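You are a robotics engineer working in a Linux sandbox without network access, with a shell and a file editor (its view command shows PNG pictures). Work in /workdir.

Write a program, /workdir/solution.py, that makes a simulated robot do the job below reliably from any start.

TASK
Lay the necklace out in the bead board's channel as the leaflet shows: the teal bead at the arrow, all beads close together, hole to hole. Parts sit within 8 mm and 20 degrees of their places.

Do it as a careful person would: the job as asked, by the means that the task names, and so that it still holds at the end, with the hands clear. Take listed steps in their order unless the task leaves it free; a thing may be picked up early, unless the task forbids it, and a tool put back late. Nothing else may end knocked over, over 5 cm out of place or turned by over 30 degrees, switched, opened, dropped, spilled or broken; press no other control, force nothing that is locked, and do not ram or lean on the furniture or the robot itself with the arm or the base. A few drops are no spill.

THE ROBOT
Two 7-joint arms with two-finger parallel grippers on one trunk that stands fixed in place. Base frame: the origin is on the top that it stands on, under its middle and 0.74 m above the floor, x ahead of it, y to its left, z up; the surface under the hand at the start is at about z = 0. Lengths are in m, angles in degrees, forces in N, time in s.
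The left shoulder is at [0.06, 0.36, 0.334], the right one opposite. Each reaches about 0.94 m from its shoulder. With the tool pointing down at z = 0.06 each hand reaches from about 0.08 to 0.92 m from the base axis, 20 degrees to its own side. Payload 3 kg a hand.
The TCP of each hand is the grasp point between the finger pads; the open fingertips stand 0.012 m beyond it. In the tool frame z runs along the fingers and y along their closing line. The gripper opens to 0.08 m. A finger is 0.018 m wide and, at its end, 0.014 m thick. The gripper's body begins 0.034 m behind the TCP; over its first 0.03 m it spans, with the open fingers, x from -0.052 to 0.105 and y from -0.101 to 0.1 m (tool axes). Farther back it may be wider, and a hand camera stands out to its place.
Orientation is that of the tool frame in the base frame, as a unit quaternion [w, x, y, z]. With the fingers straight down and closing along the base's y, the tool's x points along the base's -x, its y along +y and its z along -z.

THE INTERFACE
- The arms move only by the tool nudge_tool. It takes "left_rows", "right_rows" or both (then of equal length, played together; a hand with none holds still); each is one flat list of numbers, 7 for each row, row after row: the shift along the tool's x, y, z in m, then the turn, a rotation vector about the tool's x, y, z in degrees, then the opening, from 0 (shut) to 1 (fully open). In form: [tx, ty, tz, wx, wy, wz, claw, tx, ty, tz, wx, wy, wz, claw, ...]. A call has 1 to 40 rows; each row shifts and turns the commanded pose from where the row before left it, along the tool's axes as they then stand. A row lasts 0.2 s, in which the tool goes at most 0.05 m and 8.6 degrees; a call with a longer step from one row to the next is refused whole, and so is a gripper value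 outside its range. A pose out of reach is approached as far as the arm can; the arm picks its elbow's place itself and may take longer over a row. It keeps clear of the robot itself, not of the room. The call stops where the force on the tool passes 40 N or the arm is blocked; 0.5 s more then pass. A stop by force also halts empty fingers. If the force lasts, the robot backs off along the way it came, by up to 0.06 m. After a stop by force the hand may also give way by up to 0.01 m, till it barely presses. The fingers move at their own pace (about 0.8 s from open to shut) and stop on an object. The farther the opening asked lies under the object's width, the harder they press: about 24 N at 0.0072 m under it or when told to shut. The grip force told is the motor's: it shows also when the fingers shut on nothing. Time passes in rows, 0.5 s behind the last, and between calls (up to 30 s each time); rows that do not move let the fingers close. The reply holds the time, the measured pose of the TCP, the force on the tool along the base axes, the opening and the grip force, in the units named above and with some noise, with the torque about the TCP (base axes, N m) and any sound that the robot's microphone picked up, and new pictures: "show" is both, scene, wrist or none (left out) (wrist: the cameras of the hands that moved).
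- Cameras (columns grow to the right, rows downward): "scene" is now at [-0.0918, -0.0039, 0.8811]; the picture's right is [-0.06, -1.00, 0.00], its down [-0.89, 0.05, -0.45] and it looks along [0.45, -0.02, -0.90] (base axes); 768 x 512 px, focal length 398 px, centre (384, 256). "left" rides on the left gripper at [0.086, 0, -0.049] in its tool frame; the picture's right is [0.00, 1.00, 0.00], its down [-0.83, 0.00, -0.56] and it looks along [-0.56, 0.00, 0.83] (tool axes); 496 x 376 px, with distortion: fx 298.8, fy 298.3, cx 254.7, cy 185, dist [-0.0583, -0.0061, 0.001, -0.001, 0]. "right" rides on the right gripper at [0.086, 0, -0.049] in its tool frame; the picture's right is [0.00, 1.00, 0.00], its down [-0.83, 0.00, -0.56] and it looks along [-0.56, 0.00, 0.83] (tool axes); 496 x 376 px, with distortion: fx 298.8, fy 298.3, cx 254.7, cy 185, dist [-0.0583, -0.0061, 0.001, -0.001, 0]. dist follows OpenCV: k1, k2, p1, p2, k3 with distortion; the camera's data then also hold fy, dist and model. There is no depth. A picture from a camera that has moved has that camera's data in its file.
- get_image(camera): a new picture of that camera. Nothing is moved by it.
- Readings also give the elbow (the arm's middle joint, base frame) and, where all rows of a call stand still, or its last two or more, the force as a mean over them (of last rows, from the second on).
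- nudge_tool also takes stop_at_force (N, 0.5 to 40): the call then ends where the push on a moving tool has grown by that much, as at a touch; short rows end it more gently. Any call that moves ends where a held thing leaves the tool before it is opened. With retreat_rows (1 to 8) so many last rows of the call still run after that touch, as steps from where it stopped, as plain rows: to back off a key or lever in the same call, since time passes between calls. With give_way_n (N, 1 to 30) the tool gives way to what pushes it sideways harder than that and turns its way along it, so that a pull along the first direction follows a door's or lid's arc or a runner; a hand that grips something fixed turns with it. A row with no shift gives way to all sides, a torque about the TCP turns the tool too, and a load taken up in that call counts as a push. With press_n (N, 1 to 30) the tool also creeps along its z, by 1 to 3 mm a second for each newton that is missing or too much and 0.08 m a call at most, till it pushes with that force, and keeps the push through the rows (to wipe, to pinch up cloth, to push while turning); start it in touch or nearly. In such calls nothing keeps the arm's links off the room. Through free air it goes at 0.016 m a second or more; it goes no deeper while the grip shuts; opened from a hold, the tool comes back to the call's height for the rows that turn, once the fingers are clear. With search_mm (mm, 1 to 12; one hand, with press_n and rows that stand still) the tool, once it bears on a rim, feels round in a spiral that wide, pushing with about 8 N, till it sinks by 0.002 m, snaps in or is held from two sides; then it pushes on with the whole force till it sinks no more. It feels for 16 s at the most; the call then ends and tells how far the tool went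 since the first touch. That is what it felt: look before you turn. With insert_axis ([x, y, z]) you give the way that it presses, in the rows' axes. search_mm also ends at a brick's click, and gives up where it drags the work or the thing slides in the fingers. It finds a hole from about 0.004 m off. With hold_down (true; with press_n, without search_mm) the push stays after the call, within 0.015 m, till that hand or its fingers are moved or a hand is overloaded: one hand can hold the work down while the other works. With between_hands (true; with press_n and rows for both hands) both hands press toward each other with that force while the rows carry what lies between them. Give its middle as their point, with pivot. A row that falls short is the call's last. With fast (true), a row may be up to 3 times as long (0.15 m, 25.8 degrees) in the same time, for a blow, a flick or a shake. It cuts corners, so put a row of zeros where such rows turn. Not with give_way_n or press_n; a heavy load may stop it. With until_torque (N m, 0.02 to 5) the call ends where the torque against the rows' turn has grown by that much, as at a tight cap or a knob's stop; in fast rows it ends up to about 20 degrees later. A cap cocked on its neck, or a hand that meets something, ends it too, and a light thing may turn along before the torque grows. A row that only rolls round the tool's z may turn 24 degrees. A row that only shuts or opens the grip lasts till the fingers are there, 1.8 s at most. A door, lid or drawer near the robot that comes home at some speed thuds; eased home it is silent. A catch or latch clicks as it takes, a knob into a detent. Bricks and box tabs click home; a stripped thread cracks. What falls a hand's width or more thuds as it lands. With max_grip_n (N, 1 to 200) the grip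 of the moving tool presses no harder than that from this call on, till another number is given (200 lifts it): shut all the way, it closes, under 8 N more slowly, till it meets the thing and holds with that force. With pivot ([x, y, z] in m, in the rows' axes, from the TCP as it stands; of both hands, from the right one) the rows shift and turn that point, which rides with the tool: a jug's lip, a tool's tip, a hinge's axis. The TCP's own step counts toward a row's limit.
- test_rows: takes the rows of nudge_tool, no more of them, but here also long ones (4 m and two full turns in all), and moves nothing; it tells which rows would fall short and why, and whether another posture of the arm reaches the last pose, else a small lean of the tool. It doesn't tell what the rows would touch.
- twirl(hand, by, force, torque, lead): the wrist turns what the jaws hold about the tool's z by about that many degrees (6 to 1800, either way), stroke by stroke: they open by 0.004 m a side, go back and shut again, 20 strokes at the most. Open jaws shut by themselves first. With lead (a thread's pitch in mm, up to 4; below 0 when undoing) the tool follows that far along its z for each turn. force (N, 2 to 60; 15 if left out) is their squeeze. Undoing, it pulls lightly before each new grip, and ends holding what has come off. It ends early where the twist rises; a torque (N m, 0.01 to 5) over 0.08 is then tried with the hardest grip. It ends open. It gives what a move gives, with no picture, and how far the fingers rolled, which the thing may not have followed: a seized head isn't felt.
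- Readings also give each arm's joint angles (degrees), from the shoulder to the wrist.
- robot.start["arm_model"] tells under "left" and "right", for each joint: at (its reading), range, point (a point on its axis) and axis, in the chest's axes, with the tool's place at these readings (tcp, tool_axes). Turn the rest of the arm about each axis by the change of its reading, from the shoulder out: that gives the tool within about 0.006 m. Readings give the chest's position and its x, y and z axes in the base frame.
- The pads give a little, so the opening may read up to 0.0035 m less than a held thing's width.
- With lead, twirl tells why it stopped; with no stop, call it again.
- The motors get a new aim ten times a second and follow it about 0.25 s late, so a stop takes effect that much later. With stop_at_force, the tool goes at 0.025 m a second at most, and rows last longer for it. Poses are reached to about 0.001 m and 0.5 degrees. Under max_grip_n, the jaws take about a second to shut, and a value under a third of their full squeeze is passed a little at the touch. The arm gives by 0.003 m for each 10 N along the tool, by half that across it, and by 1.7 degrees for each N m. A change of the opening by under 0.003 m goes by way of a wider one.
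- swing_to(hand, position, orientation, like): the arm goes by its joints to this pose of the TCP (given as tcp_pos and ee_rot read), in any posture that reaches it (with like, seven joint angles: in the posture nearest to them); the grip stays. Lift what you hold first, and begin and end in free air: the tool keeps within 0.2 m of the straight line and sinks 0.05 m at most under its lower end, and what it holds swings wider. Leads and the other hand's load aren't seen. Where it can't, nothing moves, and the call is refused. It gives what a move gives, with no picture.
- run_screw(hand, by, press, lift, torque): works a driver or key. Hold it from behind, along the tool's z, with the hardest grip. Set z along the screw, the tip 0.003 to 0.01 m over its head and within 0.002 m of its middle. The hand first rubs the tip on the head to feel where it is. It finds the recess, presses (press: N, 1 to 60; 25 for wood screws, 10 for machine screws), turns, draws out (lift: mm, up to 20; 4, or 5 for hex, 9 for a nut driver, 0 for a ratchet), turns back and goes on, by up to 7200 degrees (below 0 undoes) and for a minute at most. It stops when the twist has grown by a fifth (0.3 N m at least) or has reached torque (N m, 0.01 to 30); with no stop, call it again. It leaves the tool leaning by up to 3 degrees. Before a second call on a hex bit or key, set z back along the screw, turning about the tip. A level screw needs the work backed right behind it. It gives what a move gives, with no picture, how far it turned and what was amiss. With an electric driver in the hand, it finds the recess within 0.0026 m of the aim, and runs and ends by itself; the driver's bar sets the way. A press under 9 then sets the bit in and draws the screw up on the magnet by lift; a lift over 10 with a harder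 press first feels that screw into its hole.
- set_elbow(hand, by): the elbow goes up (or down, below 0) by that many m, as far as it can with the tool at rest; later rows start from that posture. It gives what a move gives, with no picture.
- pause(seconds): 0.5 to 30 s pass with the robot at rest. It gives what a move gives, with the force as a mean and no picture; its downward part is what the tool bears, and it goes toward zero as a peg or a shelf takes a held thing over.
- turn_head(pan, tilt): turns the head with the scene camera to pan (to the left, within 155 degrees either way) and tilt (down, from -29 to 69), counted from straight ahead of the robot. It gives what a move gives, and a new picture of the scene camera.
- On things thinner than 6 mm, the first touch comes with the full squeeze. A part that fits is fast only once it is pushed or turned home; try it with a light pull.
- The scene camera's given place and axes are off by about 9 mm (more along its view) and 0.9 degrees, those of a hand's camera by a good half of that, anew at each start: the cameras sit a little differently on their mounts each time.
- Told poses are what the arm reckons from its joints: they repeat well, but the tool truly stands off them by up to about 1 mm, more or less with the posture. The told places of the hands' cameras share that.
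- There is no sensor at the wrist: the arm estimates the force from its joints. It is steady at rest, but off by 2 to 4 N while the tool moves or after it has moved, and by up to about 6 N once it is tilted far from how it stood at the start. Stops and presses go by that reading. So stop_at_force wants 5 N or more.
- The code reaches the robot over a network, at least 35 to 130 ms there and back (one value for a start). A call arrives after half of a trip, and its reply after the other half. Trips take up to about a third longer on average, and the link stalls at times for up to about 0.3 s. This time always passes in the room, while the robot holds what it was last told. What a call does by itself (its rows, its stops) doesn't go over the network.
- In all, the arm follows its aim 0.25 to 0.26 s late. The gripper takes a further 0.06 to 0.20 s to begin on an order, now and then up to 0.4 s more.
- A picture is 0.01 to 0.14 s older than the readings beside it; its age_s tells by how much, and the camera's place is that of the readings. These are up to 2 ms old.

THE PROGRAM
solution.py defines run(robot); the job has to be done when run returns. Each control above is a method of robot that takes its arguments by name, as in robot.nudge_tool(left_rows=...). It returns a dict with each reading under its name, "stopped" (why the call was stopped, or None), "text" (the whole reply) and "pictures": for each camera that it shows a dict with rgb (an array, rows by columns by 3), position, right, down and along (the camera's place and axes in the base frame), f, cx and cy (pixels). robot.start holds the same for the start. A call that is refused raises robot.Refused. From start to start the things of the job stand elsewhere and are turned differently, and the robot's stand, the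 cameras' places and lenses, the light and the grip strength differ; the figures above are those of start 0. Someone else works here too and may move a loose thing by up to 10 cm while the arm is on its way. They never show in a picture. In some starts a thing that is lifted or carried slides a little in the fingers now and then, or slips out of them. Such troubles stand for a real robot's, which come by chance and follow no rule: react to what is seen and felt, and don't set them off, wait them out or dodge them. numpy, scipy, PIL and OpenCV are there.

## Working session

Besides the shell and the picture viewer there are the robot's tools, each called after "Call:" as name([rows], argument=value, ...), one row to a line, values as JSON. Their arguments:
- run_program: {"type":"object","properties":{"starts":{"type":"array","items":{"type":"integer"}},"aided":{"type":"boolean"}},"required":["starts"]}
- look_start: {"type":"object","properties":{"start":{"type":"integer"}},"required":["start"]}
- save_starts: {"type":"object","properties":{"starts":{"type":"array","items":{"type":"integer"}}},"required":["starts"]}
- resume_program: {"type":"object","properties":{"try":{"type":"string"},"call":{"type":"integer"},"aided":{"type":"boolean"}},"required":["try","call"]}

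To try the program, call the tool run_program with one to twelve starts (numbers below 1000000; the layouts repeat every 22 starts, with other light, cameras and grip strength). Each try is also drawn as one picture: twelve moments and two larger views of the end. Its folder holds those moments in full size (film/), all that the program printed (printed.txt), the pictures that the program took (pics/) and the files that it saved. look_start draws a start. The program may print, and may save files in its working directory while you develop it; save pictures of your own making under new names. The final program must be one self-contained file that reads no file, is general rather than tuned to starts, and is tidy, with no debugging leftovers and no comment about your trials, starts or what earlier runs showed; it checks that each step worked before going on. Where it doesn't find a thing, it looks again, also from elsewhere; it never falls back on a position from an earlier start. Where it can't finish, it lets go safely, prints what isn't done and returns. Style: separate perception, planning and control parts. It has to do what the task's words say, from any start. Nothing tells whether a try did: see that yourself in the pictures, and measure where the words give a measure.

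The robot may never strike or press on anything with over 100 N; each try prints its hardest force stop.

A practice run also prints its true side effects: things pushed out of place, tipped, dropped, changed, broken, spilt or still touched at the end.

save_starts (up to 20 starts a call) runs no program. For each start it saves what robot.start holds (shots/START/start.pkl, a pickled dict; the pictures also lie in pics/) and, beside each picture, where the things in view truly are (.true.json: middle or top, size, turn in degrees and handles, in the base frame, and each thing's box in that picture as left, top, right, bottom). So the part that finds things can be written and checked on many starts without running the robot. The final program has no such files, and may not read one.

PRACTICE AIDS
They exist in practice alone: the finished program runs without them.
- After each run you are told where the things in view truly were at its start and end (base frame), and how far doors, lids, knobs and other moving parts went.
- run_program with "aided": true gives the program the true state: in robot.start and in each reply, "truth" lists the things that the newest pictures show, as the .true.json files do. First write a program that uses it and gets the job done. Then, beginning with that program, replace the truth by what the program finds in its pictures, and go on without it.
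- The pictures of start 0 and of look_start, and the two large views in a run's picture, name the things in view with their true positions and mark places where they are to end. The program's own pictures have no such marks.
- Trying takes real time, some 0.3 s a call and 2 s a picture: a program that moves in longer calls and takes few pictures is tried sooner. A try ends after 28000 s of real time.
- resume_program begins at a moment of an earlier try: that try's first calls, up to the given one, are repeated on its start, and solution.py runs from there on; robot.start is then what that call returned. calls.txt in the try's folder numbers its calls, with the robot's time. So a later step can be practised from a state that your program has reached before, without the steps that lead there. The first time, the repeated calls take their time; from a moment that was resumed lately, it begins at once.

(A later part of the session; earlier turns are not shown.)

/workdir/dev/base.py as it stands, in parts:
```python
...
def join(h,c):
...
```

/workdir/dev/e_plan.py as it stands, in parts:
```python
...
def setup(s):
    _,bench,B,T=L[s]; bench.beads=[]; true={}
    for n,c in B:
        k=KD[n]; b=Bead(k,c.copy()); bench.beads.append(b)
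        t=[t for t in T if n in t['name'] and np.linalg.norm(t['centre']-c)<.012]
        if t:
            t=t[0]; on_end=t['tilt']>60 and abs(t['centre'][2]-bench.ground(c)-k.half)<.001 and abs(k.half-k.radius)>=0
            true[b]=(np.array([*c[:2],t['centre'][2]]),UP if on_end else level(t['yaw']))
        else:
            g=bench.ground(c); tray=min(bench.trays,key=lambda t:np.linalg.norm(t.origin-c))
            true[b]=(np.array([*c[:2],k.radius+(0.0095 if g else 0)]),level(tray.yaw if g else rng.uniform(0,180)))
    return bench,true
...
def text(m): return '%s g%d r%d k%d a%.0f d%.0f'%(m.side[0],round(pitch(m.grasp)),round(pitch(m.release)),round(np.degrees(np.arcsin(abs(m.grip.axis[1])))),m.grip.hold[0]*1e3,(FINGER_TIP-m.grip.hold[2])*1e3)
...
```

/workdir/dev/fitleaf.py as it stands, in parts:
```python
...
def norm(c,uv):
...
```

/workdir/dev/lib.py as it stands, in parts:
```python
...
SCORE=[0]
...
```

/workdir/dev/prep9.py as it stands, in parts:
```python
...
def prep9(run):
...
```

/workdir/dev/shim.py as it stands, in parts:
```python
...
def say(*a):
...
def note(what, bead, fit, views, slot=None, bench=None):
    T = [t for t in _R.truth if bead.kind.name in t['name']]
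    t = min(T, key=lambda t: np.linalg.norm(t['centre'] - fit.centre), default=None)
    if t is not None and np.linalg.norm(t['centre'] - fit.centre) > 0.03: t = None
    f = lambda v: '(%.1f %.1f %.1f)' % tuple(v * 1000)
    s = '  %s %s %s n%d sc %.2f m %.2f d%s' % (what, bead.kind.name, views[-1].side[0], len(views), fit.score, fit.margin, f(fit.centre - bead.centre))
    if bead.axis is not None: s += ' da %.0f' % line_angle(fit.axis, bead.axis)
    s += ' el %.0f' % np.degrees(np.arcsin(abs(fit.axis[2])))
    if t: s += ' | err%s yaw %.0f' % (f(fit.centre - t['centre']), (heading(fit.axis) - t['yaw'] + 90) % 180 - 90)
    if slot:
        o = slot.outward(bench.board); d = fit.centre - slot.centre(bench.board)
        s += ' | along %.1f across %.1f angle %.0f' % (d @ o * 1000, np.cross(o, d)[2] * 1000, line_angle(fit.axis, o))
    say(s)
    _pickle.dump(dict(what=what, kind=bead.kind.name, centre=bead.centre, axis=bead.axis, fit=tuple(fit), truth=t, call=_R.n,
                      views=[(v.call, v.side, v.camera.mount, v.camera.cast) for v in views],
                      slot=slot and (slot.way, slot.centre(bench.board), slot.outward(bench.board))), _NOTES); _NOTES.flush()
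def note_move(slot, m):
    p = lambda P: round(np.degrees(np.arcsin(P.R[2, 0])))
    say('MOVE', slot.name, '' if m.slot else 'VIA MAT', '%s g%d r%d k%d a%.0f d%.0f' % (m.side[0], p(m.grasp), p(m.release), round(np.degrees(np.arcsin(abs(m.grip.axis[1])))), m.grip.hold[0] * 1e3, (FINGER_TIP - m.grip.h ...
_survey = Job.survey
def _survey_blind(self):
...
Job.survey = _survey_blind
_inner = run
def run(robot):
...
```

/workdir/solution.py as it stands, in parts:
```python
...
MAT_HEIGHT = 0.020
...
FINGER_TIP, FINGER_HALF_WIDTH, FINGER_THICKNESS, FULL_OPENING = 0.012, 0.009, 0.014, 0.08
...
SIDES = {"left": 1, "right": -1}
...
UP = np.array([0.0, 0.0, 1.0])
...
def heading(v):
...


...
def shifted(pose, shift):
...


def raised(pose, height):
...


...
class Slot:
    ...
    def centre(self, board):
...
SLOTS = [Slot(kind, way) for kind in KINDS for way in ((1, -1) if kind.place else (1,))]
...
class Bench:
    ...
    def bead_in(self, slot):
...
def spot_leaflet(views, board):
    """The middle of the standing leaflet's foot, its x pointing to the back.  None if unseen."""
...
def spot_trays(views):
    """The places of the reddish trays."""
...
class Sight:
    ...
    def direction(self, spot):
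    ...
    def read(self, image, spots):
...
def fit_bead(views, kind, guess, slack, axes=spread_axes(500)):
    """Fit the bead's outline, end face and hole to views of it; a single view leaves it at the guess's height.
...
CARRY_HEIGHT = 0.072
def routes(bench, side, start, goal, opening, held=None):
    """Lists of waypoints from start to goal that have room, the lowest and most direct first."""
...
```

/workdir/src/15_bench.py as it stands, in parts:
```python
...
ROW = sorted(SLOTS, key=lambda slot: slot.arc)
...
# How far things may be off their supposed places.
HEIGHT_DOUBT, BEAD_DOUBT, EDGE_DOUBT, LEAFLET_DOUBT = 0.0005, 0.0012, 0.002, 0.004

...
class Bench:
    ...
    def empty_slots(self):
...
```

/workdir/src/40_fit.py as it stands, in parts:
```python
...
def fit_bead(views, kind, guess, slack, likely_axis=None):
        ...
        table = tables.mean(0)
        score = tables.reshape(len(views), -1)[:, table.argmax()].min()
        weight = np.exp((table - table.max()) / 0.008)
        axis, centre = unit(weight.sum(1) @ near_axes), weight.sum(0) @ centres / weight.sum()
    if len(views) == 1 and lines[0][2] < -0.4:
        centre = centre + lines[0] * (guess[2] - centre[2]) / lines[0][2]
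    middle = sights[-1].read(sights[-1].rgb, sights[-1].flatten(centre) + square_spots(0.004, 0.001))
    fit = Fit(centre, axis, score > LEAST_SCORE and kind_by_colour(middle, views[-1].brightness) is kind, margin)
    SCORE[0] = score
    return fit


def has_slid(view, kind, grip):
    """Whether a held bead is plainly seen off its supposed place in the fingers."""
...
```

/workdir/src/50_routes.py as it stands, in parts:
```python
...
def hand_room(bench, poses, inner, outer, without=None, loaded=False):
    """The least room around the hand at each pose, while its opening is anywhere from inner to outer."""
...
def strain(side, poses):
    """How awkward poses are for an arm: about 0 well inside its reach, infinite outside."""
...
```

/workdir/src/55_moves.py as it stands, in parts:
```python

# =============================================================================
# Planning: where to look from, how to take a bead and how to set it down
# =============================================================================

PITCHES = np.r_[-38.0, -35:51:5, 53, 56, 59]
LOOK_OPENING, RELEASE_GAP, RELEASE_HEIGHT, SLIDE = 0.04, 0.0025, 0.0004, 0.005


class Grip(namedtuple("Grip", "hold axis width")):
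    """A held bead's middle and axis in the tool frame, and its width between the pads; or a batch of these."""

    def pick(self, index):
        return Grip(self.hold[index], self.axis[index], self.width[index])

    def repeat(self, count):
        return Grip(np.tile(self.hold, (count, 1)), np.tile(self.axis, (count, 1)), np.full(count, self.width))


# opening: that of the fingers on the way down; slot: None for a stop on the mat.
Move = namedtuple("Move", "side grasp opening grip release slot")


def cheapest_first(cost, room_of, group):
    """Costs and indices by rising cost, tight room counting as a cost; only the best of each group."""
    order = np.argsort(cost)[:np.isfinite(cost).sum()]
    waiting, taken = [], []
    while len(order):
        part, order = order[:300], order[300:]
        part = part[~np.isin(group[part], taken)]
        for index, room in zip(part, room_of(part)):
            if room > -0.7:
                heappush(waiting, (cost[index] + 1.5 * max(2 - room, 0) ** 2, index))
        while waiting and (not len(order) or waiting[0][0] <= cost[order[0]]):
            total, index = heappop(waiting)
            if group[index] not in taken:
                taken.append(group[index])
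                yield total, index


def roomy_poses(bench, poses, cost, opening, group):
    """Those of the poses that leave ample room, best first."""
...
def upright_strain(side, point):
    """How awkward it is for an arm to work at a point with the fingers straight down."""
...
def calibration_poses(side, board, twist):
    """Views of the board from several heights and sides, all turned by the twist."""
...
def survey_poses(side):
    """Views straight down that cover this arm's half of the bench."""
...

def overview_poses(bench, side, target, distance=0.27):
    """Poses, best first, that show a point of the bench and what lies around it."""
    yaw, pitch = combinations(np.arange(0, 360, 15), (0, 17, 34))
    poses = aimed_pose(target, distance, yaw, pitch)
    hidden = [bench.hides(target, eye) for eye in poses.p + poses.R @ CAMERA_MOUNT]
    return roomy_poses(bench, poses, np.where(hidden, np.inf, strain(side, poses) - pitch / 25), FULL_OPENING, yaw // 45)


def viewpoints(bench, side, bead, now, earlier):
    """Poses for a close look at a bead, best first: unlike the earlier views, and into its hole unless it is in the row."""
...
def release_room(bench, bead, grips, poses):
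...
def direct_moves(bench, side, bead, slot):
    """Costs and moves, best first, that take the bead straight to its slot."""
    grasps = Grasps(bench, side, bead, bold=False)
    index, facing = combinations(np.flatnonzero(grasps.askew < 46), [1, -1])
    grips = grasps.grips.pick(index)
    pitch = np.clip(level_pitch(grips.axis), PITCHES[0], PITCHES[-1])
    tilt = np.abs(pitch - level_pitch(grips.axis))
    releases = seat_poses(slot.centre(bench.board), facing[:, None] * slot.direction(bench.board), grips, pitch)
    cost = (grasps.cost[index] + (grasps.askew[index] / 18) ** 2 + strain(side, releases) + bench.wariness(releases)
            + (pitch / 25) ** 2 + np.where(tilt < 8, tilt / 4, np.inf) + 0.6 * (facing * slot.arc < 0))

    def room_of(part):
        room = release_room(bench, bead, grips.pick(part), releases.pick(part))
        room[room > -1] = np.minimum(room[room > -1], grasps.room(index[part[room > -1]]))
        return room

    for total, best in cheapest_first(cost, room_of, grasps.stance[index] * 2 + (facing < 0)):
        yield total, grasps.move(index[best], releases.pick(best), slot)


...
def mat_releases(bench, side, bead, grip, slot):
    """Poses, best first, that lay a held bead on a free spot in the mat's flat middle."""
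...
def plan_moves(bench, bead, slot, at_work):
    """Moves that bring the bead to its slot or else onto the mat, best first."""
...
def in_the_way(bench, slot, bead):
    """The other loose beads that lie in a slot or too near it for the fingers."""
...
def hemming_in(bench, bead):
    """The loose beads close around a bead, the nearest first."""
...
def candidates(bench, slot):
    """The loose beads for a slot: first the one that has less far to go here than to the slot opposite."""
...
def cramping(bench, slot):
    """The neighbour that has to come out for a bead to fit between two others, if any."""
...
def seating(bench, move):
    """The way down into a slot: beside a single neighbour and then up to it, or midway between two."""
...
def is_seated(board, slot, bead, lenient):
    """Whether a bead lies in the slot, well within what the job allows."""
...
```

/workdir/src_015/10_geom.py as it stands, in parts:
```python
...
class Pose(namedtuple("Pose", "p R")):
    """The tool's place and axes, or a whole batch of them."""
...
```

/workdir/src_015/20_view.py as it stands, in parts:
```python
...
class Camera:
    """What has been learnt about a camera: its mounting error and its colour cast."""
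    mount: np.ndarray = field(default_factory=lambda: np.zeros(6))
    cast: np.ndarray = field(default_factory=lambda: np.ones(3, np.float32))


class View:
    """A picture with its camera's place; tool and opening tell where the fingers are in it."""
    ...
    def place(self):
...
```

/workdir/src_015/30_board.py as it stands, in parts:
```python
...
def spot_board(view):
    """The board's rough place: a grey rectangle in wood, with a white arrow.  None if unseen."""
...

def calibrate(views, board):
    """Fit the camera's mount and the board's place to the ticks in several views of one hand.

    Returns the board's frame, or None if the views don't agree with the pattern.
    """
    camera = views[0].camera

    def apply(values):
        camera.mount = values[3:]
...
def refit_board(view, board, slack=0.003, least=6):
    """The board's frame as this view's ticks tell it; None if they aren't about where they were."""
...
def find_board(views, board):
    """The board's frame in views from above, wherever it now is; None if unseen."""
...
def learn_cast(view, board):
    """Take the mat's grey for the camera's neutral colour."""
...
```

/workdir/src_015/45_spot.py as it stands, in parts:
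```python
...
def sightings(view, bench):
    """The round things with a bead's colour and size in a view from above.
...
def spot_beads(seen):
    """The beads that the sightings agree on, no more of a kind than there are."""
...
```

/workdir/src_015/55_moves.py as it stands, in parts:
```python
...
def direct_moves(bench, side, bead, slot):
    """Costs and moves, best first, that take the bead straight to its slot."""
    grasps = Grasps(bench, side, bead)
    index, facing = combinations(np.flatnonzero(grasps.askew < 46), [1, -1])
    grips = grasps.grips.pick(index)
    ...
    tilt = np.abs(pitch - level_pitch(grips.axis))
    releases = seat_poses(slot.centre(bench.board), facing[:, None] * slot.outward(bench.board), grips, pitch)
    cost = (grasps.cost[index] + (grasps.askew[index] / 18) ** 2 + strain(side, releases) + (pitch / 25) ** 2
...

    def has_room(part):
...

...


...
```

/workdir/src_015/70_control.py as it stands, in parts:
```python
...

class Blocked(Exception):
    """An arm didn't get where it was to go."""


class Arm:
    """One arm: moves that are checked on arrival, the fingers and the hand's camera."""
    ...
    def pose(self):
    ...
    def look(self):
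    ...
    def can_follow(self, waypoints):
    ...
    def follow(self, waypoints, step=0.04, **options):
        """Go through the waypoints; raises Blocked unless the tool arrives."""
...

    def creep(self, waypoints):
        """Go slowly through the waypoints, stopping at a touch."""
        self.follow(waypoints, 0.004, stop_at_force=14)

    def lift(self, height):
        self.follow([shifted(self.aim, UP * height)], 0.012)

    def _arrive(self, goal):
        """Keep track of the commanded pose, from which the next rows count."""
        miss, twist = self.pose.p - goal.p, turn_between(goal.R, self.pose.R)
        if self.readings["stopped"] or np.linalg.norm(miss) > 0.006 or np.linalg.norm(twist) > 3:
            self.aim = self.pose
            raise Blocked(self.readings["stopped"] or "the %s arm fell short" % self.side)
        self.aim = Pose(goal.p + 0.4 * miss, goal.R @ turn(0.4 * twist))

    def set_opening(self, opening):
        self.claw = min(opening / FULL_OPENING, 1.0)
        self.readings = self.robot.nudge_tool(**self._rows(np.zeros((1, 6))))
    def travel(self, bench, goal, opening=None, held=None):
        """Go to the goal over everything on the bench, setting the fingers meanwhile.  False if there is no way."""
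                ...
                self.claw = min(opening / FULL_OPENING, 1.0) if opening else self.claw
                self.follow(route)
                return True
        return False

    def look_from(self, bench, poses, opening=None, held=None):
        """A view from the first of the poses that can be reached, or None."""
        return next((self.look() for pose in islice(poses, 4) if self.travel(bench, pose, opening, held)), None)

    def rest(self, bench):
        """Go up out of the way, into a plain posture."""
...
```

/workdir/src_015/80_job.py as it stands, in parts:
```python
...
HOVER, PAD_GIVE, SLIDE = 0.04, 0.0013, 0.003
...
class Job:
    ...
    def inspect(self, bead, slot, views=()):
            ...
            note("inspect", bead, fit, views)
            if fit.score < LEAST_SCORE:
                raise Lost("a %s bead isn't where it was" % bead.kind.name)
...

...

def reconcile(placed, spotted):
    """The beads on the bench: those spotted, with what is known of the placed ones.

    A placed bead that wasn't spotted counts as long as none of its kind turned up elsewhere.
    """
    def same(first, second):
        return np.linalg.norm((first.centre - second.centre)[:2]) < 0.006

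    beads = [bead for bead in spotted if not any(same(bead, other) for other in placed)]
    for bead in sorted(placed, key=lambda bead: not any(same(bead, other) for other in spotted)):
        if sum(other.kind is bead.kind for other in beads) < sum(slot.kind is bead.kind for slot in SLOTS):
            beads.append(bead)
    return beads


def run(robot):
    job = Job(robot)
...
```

```bash
cd /workdir && cat > dev/ed.py <<'E'
def sub(p,a,b,n=1):
    p='/workdir/'+p; s=open(p).read(); assert s.count(a)>=1,(p,a); open(p,'w').write(s.replace(a,b) if n==0 else s.replace(a,b,n))
def cut(p,start,end,new):
    p='/workdir/'+p; s=open(p).read(); i=s.index(start); j=s.index(end,i) if end else len(s); open(p,'w').write(s[:i]+new+s[j:])
E
cd dev && python3 - <<'E'
from ed import *
p='src/70_control.py'
sub(p,'''class Blocked(Exception):
    """An arm didn't get where it was to go."""
''','''HOVER, PAD_GIVE = 0.04, 0.0013


class Trouble(Exception):
    """A step didn't work: an arm didn't get where it was to go, or a thing isn't where it was."""


class NoWay(Trouble):
    """There is nothing to try for a step."""
''')
sub(p,'Blocked','Trouble',0)
cut(p,'    def creep','    def _arrive','''    def creep(self, waypoints):
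        """Go slowly through the waypoints, stopping at a touch.  False if that ends short of the last one."""
        try:
            self.follow(waypoints, 0.004, stop_at_force=14)
        except Trouble:
            return np.linalg.norm(self.pose.p - waypoints[-1].p) < 0.002
        return True

    def lift(self):
        self.follow([shifted(self.aim, UP * HOVER)], 0.012)

    def release(self):
        """Open the fingers a little and take them up."""
        self.set_opening(self.opening + PAD_GIVE + 2 * RELEASE_GAP)
        self.lift()

''')
sub(p,'''                self.follow(route)
                return True''','''                self.follow(route, 0.02 if held else 0.04)
                return True''')
sub(p,'''        return next((self.look() for pose in islice(poses, 4) if self.travel(bench, pose, opening, held)), None)
''','''        return next((self.look() for pose in islice(poses, 6) if self.travel(bench, pose, opening, held)), None)

    def views_from(self, bench, poses):
        """A view from each of the poses that can be reached."""
        return (self.look() for pose in poses if self.travel(bench, pose, FULL_OPENING))
''')
open('/workdir/src/80_job.py','w').write('''

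# =============================================================================
# The job
# =============================================================================

ROUNDS, TRIES, SURE_MARGIN = 5, 9, 0.04


class Job:
    def __init__(self, robot):
        self.robot = robot
        self.arms = {side: Arm(robot, side) for side in SIDES}
        self.arm = self.arms["left"]
        self.bench = Bench()
        self.load = None            # the bead last taken, and its move
        self.up_to_date = False     # whether nothing has gone wrong since the last survey

    def use(self, side):
        """Put this side's arm to work, with the other one out of its way."""
        for arm in self.arms.values():
            if arm.side != side or arm.contorted:
                arm.rest(self.bench)
        self.arm = self.arms[side]
        return self.arm

    # ---- Getting to know the bench ------------------------------------------

    def first_views(self):
        """Views of the bench, from one place after another."""
        yield View(self.robot.get_image(camera="scene")["pictures"]["scene"], Camera())
        for side in SIDES:
            yield from self.use(side).views_from(self.bench, survey_poses(side))

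    def orient(self):
        """Find the board and the leaflet roughly."""
        for view in self.first_views():
            if board := spot_board(view):
                learn_cast(view, board)
                self.bench.board, self.bench.leaflet = board, spot_leaflet([view], board)
                return
        raise NoWay("the bead board isn't to be seen")

    def calibrate(self, side):
        """Learn a hand camera's mount and cast from the board."""
        for twist in (0, 30, -30):
            views = list(self.use(side).views_from(self.bench, calibration_poses(side, self.bench.board, twist)))
            rough = next(filter(None, map(spot_board, views)), self.bench.board)
            if board := len(views) > 2 and fit_mount(views, rough):
                learn_cast(views[0], board)
                self.bench.board, self.arm.camera.calibrated = board, True
                say("calibrated", side, board.origin, board.yaw, self.arm.camera.mount)
                return
            self.orient()
        raise Trouble("the %s camera can't make out the board's scale" % side)

    def survey(self):
        """Find the board, the trays, the leaflet and the beads anew."""
        bench, views = self.bench, []
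        if not bench.board:
            self.orient()
        for arm in self.arms.values():
            if not arm.camera.calibrated:
                self.calibrate(arm.side)
        for side in sorted(SIDES, key=lambda side: side != self.arm.side):
            views += self.use(side).views_from(bench, survey_poses(side))
        board = find_board(views, bench.board) or self.overlook_board()
        placed = [bead for bead in bench.beads if bead.slot and is_seated(board, bead.slot, bead, lenient=True)]
        bench.board, bench.trays = board, spot_trays(views)
        bench.leaflet = spot_leaflet(views, board) or bench.leaflet
        seen = [found for view in views for found in sightings(view, bench)]
        bench.beads = reconcile(placed, spot_beads(seen))
        for side, point in search_points():
            if len(bench.beads) < len(SLOTS):
                view = self.use(side).look_from(bench, overview_poses(bench, side, point), FULL_OPENING)
                seen += sightings(view, bench) if view else []
                bench.beads = reconcile(placed, spot_beads(seen))
        say("survey", len(bench.beads), len(placed), board.origin, board.yaw, bench.leaflet, len(bench.trays))

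    def overlook_board(self, held=None):
        """The board's frame, from a look at the whole of it."""
        arm, bench = self.arm, self.bench
        view = arm.look_from(bench, overview_poses(bench, arm.side, bench.board.origin), held=held)
        if board := view and find_board([view], bench.board):
            return board
        raise Trouble("the bead board isn't where it was")

    def inspect(self, bead, slot, views=(), likely_axis=None):
        """Look at a bead from close by until its place and its axis are sure."""
        views = list(views)
        while len(views) < 4:
            views.append(self.look_closely(bead, slot, views))
            fit = fit_bead(views, bead.kind, bead.centre, 0.009, likely_axis)
            note("inspect", bead, fit, views)
            if not fit.seen:
                self.bench.beads.remove(bead)
                raise Trouble("a %s bead isn't where it was" % bead.kind.name)
            bead.centre, bead.axis = fit.centre, fit.axis
            if len(views) > 1 and fit.margin > SURE_MARGIN:
                break

    def look_closely(self, bead, slot, earlier):
        def effort(side):
            return (upright_strain(side, bead.centre) + 0.5 * upright_strain(side, slot.centre(self.bench.board))
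                    + (3.0 if bead.slot else 0.4) * (side != self.arm.side))

        for side in sorted(SIDES, key=effort):
            if next(viewpoints(self.bench, side, bead, self.arms[side].aim, earlier), None):
                arm = self.use(side)
                if view := arm.look_from(self.bench, viewpoints(self.bench, side, bead, arm.aim, earlier), LOOK_OPENING):
                    return view
        raise NoWay("no hand gets a look at a %s bead" % bead.kind.name)

    # ---- Moving one bead ------------------------------------------------------

    def choose_move(self, bead, slot):
        """The best move that an arm can make from end to end, or None."""
        for move in plan_moves(self.bench, bead, slot, self.arm.side):
            arm, over_bead = self.use(move.side), shifted(move.grasp, UP * HOVER)
            there = next(routes(self.bench, move.side, arm.aim, over_bead, move.opening), None)
            onward = next(routes(self.bench, move.side, over_bead, shifted(move.release, UP * HOVER),
                                 move.grip.width, bead), None)
            if there and onward and arm.can_follow([*there, move.grasp, *onward, move.release]):
                return move
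            say("  refused", move_text(move), bool(there), bool(onward), self.robot.reply["text"][:200])
        return None

    def mishap(self, pose, what):
        """Remember to keep away from a pose at which a step failed."""
        self.bench.mishaps.append(pose)
        return Trouble(what)

    def pick(self, bead, move):
        arm = self.arm
        view = arm.look_from(self.bench, [shifted(move.grasp, UP * HOVER)], move.opening)
        if not view:
            raise self.mishap(move.grasp, "the %s arm finds no way to a %s bead" % (arm.side, bead.kind.name))
        fit = fit_bead([view], bead.kind, bead.centre, 0.005, bead.axis)
        note("hover", bead, fit, [view])
        if not fit.seen or np.linalg.norm(fit.centre - bead.centre) > 0.003:
            raise self.mishap(move.grasp, "a %s bead has moved" % bead.kind.name)
        if not arm.creep([shifted(move.grasp, (fit.centre - bead.centre) / 2)]):
            raise self.mishap(move.grasp, "the fingers met something beside a %s bead" % bead.kind.name)
        arm.set_opening(0.0)
        say("  shut %.1f" % ((arm.opening + PAD_GIVE - move.grip.width) * 1e3), (arm.pose.p - move.grasp.p) * 1000)
        if abs(arm.opening + PAD_GIVE - move.grip.width) > 0.003:
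            arm.release()
            raise self.mishap(move.grasp, "the fingers missed a %s bead" % bead.kind.name)
        bead.slot, self.load = None, (bead, move)
        arm.lift()

    def put(self, bead, move):
        """Set the held bead down: on the mat instead of in its slot if it has slid in the fingers."""
        arm, bench = self.arm, self.bench
        view = arm.look_from(bench, [shifted(move.release, UP * HOVER)], held=bead)
        if not view:
            raise self.mishap(move.release, "the %s arm finds no way to the board" % arm.side)
        board = refit_board(view, bench.board)
        say("  board", board and (board.origin - bench.board.origin) * 1000, board and round(board.yaw - bench.board.yaw, 2))
        if not board:
            board = self.overlook_board(bead)
            if np.linalg.norm(board.origin - bench.board.origin) > 0.003 or not arm.travel(bench, view.tool, held=bead):
                raise Trouble("the bead board has moved")
        bench.board = board
        note_held(bead, move, view)
        if move.slot and has_slid(view, bead.kind, move.grip):
            bench.mishaps.append(move.grasp)
            release = next(mat_releases(bench, arm.side, bead, move.grip, move.slot), move.grasp)
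            return self.put(bead, move._replace(release=release, slot=None))
        if not arm.creep(seating(bench, move) if move.slot else [move.release]) and move.slot or not arm.holding:
            raise self.mishap(move.release, "a %s bead didn't get down to the board" % bead.kind.name)
        bead.centre, bead.axis = arm.pose.p + arm.pose.R @ move.grip.hold - UP * RELEASE_HEIGHT, arm.pose.R @ move.grip.axis
        arm.release()
        if move.slot:
            self.check(bead, move.slot, arm.look(), lenient=self.tries[move.slot] > TRIES / 2)

    def check(self, bead, slot, view, lenient):
        """Count the bead as placed if it is seen to lie in its slot."""
        board = self.bench.board
        fit = fit_bead([view], bead.kind, slot.centre(board), 0.006, slot.direction(board))
        note("check", bead, fit, [view], slot, self.bench)
        bead.slot = slot
        if fit.seen and is_seated(board, slot, fit, lenient):
            bead.centre, bead.axis = fit.centre, fit.axis
            return
        self.inspect(bead, slot, [view], slot.direction(board))
        if not is_seated(board, slot, bead, lenient):
            bead.slot = None

    def let_go(self):
        """Set a held bead back where it was taken, or else on whatever is under it, and take the hand up."""
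        arm = self.arm
        if arm.holding:
            bead, move = self.load
            if arm.travel(self.bench, shifted(move.grasp, UP * HOVER), held=bead):
                arm.creep([move.grasp])
            else:
                arm.creep([shifted(arm.aim, UP * (bead.kind.radius - arm.aim.p[2]))])
        if arm.claw == 0:
            arm.release()
        arm.follow([raised(arm.aim, CARRY_HEIGHT)], 0.012)

    # ---- The necklace -----------------------------------------------------------

    def advance(self, slot):
        """Make one move towards filling the slot."""
        bench = self.bench
        if neighbour := cramping(bench, slot):
            neighbour.slot = None
        for wanted in candidates(bench, slot):
            for bead in in_the_way(bench, slot, wanted)[:1] or [wanted, *hemming_in(bench, wanted)]:
                self.inspect(bead, slot)
                if bead.kind is slot.kind and is_seated(bench.board, slot, bead, lenient=False):
                    bead.slot = slot
                    return
                if move := self.choose_move(bead, slot):
                    note_move(slot, move)
                    self.pick(bead, move)
                    self.put(bead, move)
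                    return
        raise NoWay("no %s bead is to be had" % slot.kind.name)

    def review(self):
        """Look at every placed bead again; one that has been disturbed counts as loose."""
        for slot in ROW:
            if bead := self.bench.bead_in(slot):
                view = self.look_closely(bead, slot, [])
                self.bench.board = refit_board(view, self.bench.board) or self.overlook_board()
                self.check(bead, slot, view, lenient=True)

    def attempt(self, step, *arguments):
        """Run a step, after freeing the hand and surveying the bench if need be.  Returns its trouble, if any."""
        try:
            if not self.up_to_date:
                self.let_go()
                self.survey()
            self.up_to_date = False
            step(*arguments)
        except (Trouble, self.robot.Refused) as trouble:
            say("TROUBLE", repr(trouble))
            return trouble
        self.up_to_date = True
        return None

    def lay_out(self):
        """Fill the slots in the leaflet's order, until a review finds all in place.  Returns what isn't done."""
        for _ in range(ROUNDS):
            self.tries = Counter()
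            while slots := [slot for slot in self.bench.empty_slots() if self.tries[slot] < TRIES]:
                trouble = self.attempt(self.advance, slots[0])
                self.tries[slots[0]] += 4 if isinstance(trouble, NoWay) else 1
            say("REVIEW")
            trouble = self.attempt(self.review)
            undone = ["%s isn't in place" % slot.name for slot in self.bench.empty_slots()]
            undone += ["the row isn't checked: %s" % trouble] if trouble else []
            if not undone:
                break
        return undone

    def withdraw(self):
        """Take both hands clear.  Returns what isn't done."""
        undone = []
        for arm in sorted(self.arms.values(), key=lambda arm: arm is not self.arm):
            try:
                if arm is self.arm:
                    self.let_go()
                arm.rest(self.bench)
            except (Trouble, self.robot.Refused) as trouble:
                undone.append("the %s hand isn't clear: %s" % (arm.side, trouble))
        return undone


def run(robot):
    job = Job(robot)
    undone = job.lay_out() + job.withdraw()
    print("Not done: " + "; ".join(undone) if undone else "The necklace is laid out.")
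''')
sub('src/80_job.py','''        self.up_to_date = False     # whether''','''        self.tries = Counter()      # for each slot, in this round
        self.up_to_date = False     # whether''')
sub('src/30_board.py','def calibrate(','def fit_mount(')
sub('src/20_view.py','''np.ones(3, np.float32))
''','''np.ones(3, np.float32))
    calibrated: bool = False
''')
s=open('/workdir/src/45_spot.py').read()
open('/workdir/src/45_spot.py','w').write(s+'''

def reconcile(placed, spotted):
    """The beads on the bench: those spotted, with what is known of the placed ones.

    A placed bead that wasn't spotted counts as long as none of its kind turned up elsewhere.
    """
    def same(first, second):
        return np.linalg.norm((first.centre - second.centre)[:2]) < 0.006

    beads = [bead for bead in spotted if not any(same(bead, other) for other in placed)]
    for bead in sorted(placed, key=lambda bead: not any(same(bead, other) for other in spotted)):
        if sum(other.kind is bead.kind for other in beads) < sum(slot.kind is bead.kind for slot in SLOTS):
            beads.append(bead)
    return beads
''')
sub('src/55_moves.py','def overview_poses','''def search_points():
    """Points all over the bench, each with the arm that is to look there."""
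    return [(side, np.array([x, y * sign, MAT_HEIGHT])) for side, sign in SIDES.items()
            for x in (0.02, 0.22, 0.42) for y in (0.05, 0.25, 0.48)]


def overview_poses''')
sub('dev/prep9.py','calibrate(','fit_mount(')
p='dev/shim.py'
sub(p,"fit.score","SCORE[0]")
sub(p,"s = '  %s %s %s n%d sc","s = '  ' + ('' if fit.seen else 'UNSEEN ') + '%s %s %s n%d sc")
sub(p,"slot.outward","slot.direction",0)
sub(p,"fit=tuple(fit)","fit=(fit.centre, fit.axis, SCORE[0], fit.margin)")
cut(p,'def note_move','_survey = ','''SCORE = [0]
def move_text(m):
    p = lambda P: round(np.degrees(np.arcsin(P.R[2, 0])))
    return '%s g%d r%d k%d a%.0f d%.0f' % (m.side[0], p(m.grasp), p(m.release), round(np.degrees(np.arcsin(abs(m.grip.axis[1])))), m.grip.hold[0] * 1e3, (FINGER_TIP - m.grip.hold[2]) * 1e3)
def note_move(slot, m): say('MOVE', slot.name, '' if m.slot else 'VIA MAT', move_text(m), m.grasp.p)
def note_held(bead, move, view):
    c = view.tool.p + view.tool.R @ move.grip.hold
    T = [t for t in _R.truth if bead.kind.name in t['name'] and np.linalg.norm(t['centre'] - c) < 0.02]
    if T: say('  held truth', ((T[0]['centre'] - c) @ view.tool.R * 1e3).round(1), 'yaw', round((heading(view.tool.R @ move.grip.axis) - T[0]['yaw'] + 90) % 180 - 90))
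''')
cut(p,'_survey = ','_inner = ','''_calibrate = Job.calibrate
def _calibrate_blind(self, side):
    if 'truth' in _R.start and not getattr(self, '_blind', 0):
        self._blind = 1; _R.turn_head(pan=150, tilt=-25)
    _calibrate(self, side)
Job.calibrate = _calibrate_blind
_withdraw = Job.withdraw
def _withdraw_shown(self):
    r = _withdraw(self)
    if 'truth' in _R.start: _R.turn_head(pan=0, tilt=65)
    say('END', r, 'cpu', _time.process_time()); return r
Job.withdraw = _withdraw_shown
''')
E
cd /workdir && cat src/*.py dev/shim.py > solution.py && python3 -m pyflakes solution.py 2>&1 | head; cd dev && (python3 e_plan.py 1 9 13 14 6 8 > /tmp/a.txt & python3 e_plan.py 0 2 4 12 15 19 > /tmp/b.txt; wait; cat /tmp/a.txt /tmp/b.txt)
```

```text
python3.13: No module named pyflakesTraceback (most recent call last):
  File "/workdir/dev/e_plan.py", line 28, in <module>
    m=next(plan_moves(bench,b,slot,side),None)
  File "/workdir/src/55_moves.py", line 213, in <genexpr>
    return (move for _, move in merge(*choices, key=lambda plan: plan[0]) if move)
                                ~~~~~^^^^^^^^^^^^^^^^^^^^^^^^^^^^^^^^^^^^
    value = next()
  File "/workdir/src/55_moves.py", line 207, in plans
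    for cost, move in islice(planner(bench, side, bead, slot), 24):
                      ~~~~~~^^^^^^^^^^^^^^^^^^^^^^^^^^^^^^^^^^^^^^
  File "/workdir/src/55_moves.py", line 145, in direct_moves
    grasps = Grasps(bench, side, bead, bold=False)
  File "/workdir/src/55_moves.py", line 117, in __init__
    self.cost = (strain(side, self.poses) + bench.wariness(self.poses) + (pitches[self.stance] / 25) ** 2
                                            ~~~~~~~~~~~~~~^^^^^^^^^^^^
  File "/workdir/src/15_bench.py", line 125, in wariness
    for mishap in self.mishaps:
                  ^^^^^^^^^^^^
AttributeError: 'Bench' object has no attribute 'mishaps'
Traceback (most recent call last):
  File "/workdir/dev/e_plan.py", line 28, in <module>
    m=next(plan_moves(bench,b,slot,side),None)
  File "/workdir/src/55_moves.py", line 213, in <genexpr>
    return (move for _, move in merge(*choices, key=lambda plan: plan[0]) if move)
                                ~~~~~^^^^^^^^^^^^^^^^^^^^^^^^^^^^^^^^^^^^
  File "/workdir/src/55_moves.py", line 207, in plans
    for cost, move in islice(planner(bench, side, bead, slot), 24):
                      ~~~~~~^^^^^^^^^^^^^^^^^^^^^^^^^^^^^^^^^^^^^^
  File "/workdir/src/55_moves.py", line 145, in direct_moves
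    grasps = Grasps(bench, side, bead, bold=False)
  File "/workdir/src/55_moves.py", line 117, in __init__
    self.cost = (strain(side, self.poses) + bench.wariness(self.poses) + (pitches[self.stance] / 25) ** 2
                                            ~~~~~~~~~~~~~~^^^^^^^^^^^^
  File "/workdir/src/15_bench.py", line 125, in wariness
    for mishap in self.mishaps:
                  ^^^^^^^^^^^^
AttributeError: 'Bench' object has no attribute 'mishaps'
```

```bash
cd /workdir/dev && sed -i 's/_,bench,B,T=L\[s\]; bench.beads=\[\];/_,bench,B,T=L[s]; bench.beads=[]; bench.mishaps=[];/' e_plan.py && export OMP_NUM_THREADS=1 OPENBLAS_NUM_THREADS=1 && (python3 e_plan.py 1 9 13 14 6 8 > /tmp/a.txt & python3 e_plan.py 0 2 4 12 15 19 > /tmp/b.txt; wait; cat /tmp/a.txt /tmp/b.txt)
```

```text
1 gold r g0 r0 k10 a0 d4; red l g-15 r-15 k10 a0 d4; orange* l g-5 r5 k80 a0 d6; green* l g5 r5 k90 a0 d6; purple l g-10 r-10 k20 a5 d3; pink l g-5 r-5 k20 a-5 d3; pink l g0 r0 k10 a-2 d4 6
9 gold l g0 r0 k10 a0 d4; red* l g-35 r-20 k40 a-5 d1; blue* r g5 r5 k90 a-2 d6; orange* r g0 r5 k80 a-2 d8; orange* l g0 r0 k70 a-5 d8; purple* r g35 r-20 k0 a-2 d4; purple r g-5 r-5 k20 a-5 d4 14
13 teal r g-20 r-20 k20 a0 d6; gold* r g0 r0 k50 a0 d8; gold r g0 r0 k10 a0 d6; gold r g0 r0 k10 a0 d4; red* r g0 r0 k90 a0 d6; red l g-15 r-15 k20 a0 d6; blue l g0 r0 k10 a-2 d6; orange l g25 r25 k10 a-5 d3; orange l g0 r0 k10 a0 d6; green* l g-10 r5 k80 a0 d6; purple* l g35 r10 k90 a-8 d3 7
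14 gold r g0 r0 k10 a0 d4; red NONE [ 0.173 -0.347  0.012][-0.3 -1.   0. ]; blue r g10 r10 k10 a0 d6; orange* r g-25 r20 k0 a2 d6; green l g-5 r-5 k10 a-2 d4; purple* r g-5 r0 k90 a0 d6; pink l g0 r0 k20 a-5 d4 11
6 gold r g0 r0 k10 a0 d4; gold r g0 r0 k10 a0 d4; red* l g0 r0 k90 a0 d8; white* l g30 r-20 k0 a-2 d6; blue* r g5 r0 k90 a0 d8; green l g0 r0 k10 a2 d6; purple* r g-5 r0 k90 a0 d6; pink* r g-15 r0 k70 a0 d4 13
8 teal l g20 r20 k0 a0 d6; gold l g10 r10 k10 a-2 d3; gold l g15 r15 k10 a-2 d3; blue l g25 r25 k10 a0 d3; orange l g10 r10 k10 a0 d4; orange* r g-5 r0 k70 a0 d6; orange l g20 r20 k40 a-5 d4; green* l g-25 r0 k80 a0 d4; green* l g15 r5 k90 a0 d6; green r g-15 r-15 k10 a-2 d3; purple r g0 r0 k10 a-5 d3; black* l g0 r5 k90 a0 d6; pink l g-5 r-5 k20 a-5 d3 11
0 gold r g15 r15 k10 a-2 d3; red* l g-10 r0 k90 a0 d8; blue* r g5 r5 k0 a0 d8; orange* r g-15 r-10 k30 a2 d6; purple r g-30 r-30 k0 a2 d3; purple r g-20 r-20 k0 a0 d3; black l g0 r0 k10 a-2 d3; pink* r g0 r5 k50 a-5 d6 12
2 gold r g0 r0 k10 a0 d4; gold* r g0 r0 k80 a0 d8; gold l g0 r0 k10 a0 d6; red* l g-15 r-5 k70 a2 d8; white* l g5 r0 k90 a-2 d8; orange* r g-10 r0 k90 a0 d6; green* l g-10 r0 k90 a0 d6; purple l g-25 r-25 k10 a5 d4; black* l g0 r0 k80 a2 d6 18
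4 gold r g0 r0 k10 a0 d4; blue* r g15 r0 k90 a2 d6; green l g-25 r-25 k0 a5 d3; green l g-5 r-5 k10 a0 d4; purple* r g-15 r0 k80 a-2 d4; black* l g0 r0 k60 a-5 d6 11
12 gold r g0 r0 k10 a0 d4; gold r g0 r0 k10 a0 d4; blue* r g5 r5 k90 a0 d8; orange r g15 r15 k10 a-2 d4; orange* r g0 r0 k60 a0 d8; green l g-20 r-20 k0 a0 d3; green l g-5 r-5 k10 a0 d4; purple* r g-25 r-20 k0 a0 d3; purple r g25 r25 k0 a-2 d3 9
15 gold r g0 r0 k10 a0 d4; gold* r g0 r0 k60 a2 d8; gold l g0 r0 k10 a0 d6; red* l g-20 r0 k90 a0 d4; red r g-10 r-10 k10 a0 d4; blue* r g20 r5 k70 a2 d6; orange r g0 r0 k10 a-2 d6; green* l g-5 r0 k90 a0 d4; purple* l g0 r0 k90 a0 d3; purple* r g-25 r-5 k70 a0 d3 12
19 gold r g0 r0 k10 a0 d4; red l g-10 r-10 k20 a-2 d6; orange* r g-10 r0 k90 a0 d6; orange* l g0 r0 k90 a0 d8; purple l g-25 r-25 k10 a5 d4; purple* r g-25 r-20 k10 a0 d3 8
```

```bash
cd /workdir/dev && python3 - <<'E'
from e_plan import *
np.set_printoptions(precision=2,suppress=True)
bench,true=setup(1)
b=candidates(bench,SLOTS[0])[0]; b.centre,b.axis,b.slot=SLOTS[0].centre(bench.board),SLOTS[0].direction(bench.board),SLOTS[0]
slot=SLOTS[1]; b=candidates(bench,slot)[0]; b.centre,b.axis=true[b]; print(b.centre,b.axis)
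for c,m in islice(direct_moves(bench,'right',b,slot),8):
    P=lambda p:Pose(p.p[None],p.R[None])
    print(round(c,2),text(m),heading(m.grasp.R[:,0]).round(),heading(m.release.R[:,0]).round(),hand_room(bench,P(m.grasp),m.grip.width,m.opening,b),release_room(bench,b,m.grip.repeat(1),P(m.release)),strain('right',P(m.grasp)),strain('right',P(m.release)))
E
```

```text
[0.32 0.32 0.02] [ 0. -1.  0.]
0.92 r g0 r0 k10 a0 d4 -100.0 -79.0 [2.] [1.69] [0.11] [0.01]
0.99 r g0 r0 k0 a-2 d4 -90.0 -69.0 [2.] [1.45] [0.1] [0.01]
1.29 r g-5 r-5 k0 a-2 d3 -90.0 -69.0 [3.02] [1.81] [0.05] [0.02]
1.65 r g-5 r-5 k10 a-2 d3 -100.0 -79.0 [3.02] [2.94] [0.05] [0.03]
1.73 r g0 r0 k10 a0 d4 80.0 -79.0 [2.] [1.69] [0.92] [0.01]
1.78 r g5 r5 k10 a-2 d3 -100.0 -79.0 [3.89] [2.68] [0.2] [0.01]
1.87 r g5 r5 k0 a-5 d3 -90.0 -69.0 [4.33] [2.11] [0.18] [0.01]
2.03 r g0 r0 k20 a-2 d4 -110.0 -89.0 [2.] [2.29] [0.1] [0.01]
```

```bash
cd /workdir/dev && python3 - <<'E'
from ed import *
sub('src/15_bench.py','0.0005, 0.0012, 0.002, 0.004','0.0005, 0.0009, 0.002, 0.004')
sub('src/55_moves.py','(grasps.askew[index] / 18) ** 2','(grasps.askew[index] / 12) ** 2')
E
cd /workdir && cat src/*.py dev/shim.py > solution.py && python3 -c "
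import solution"
```

```text
(no output)
```

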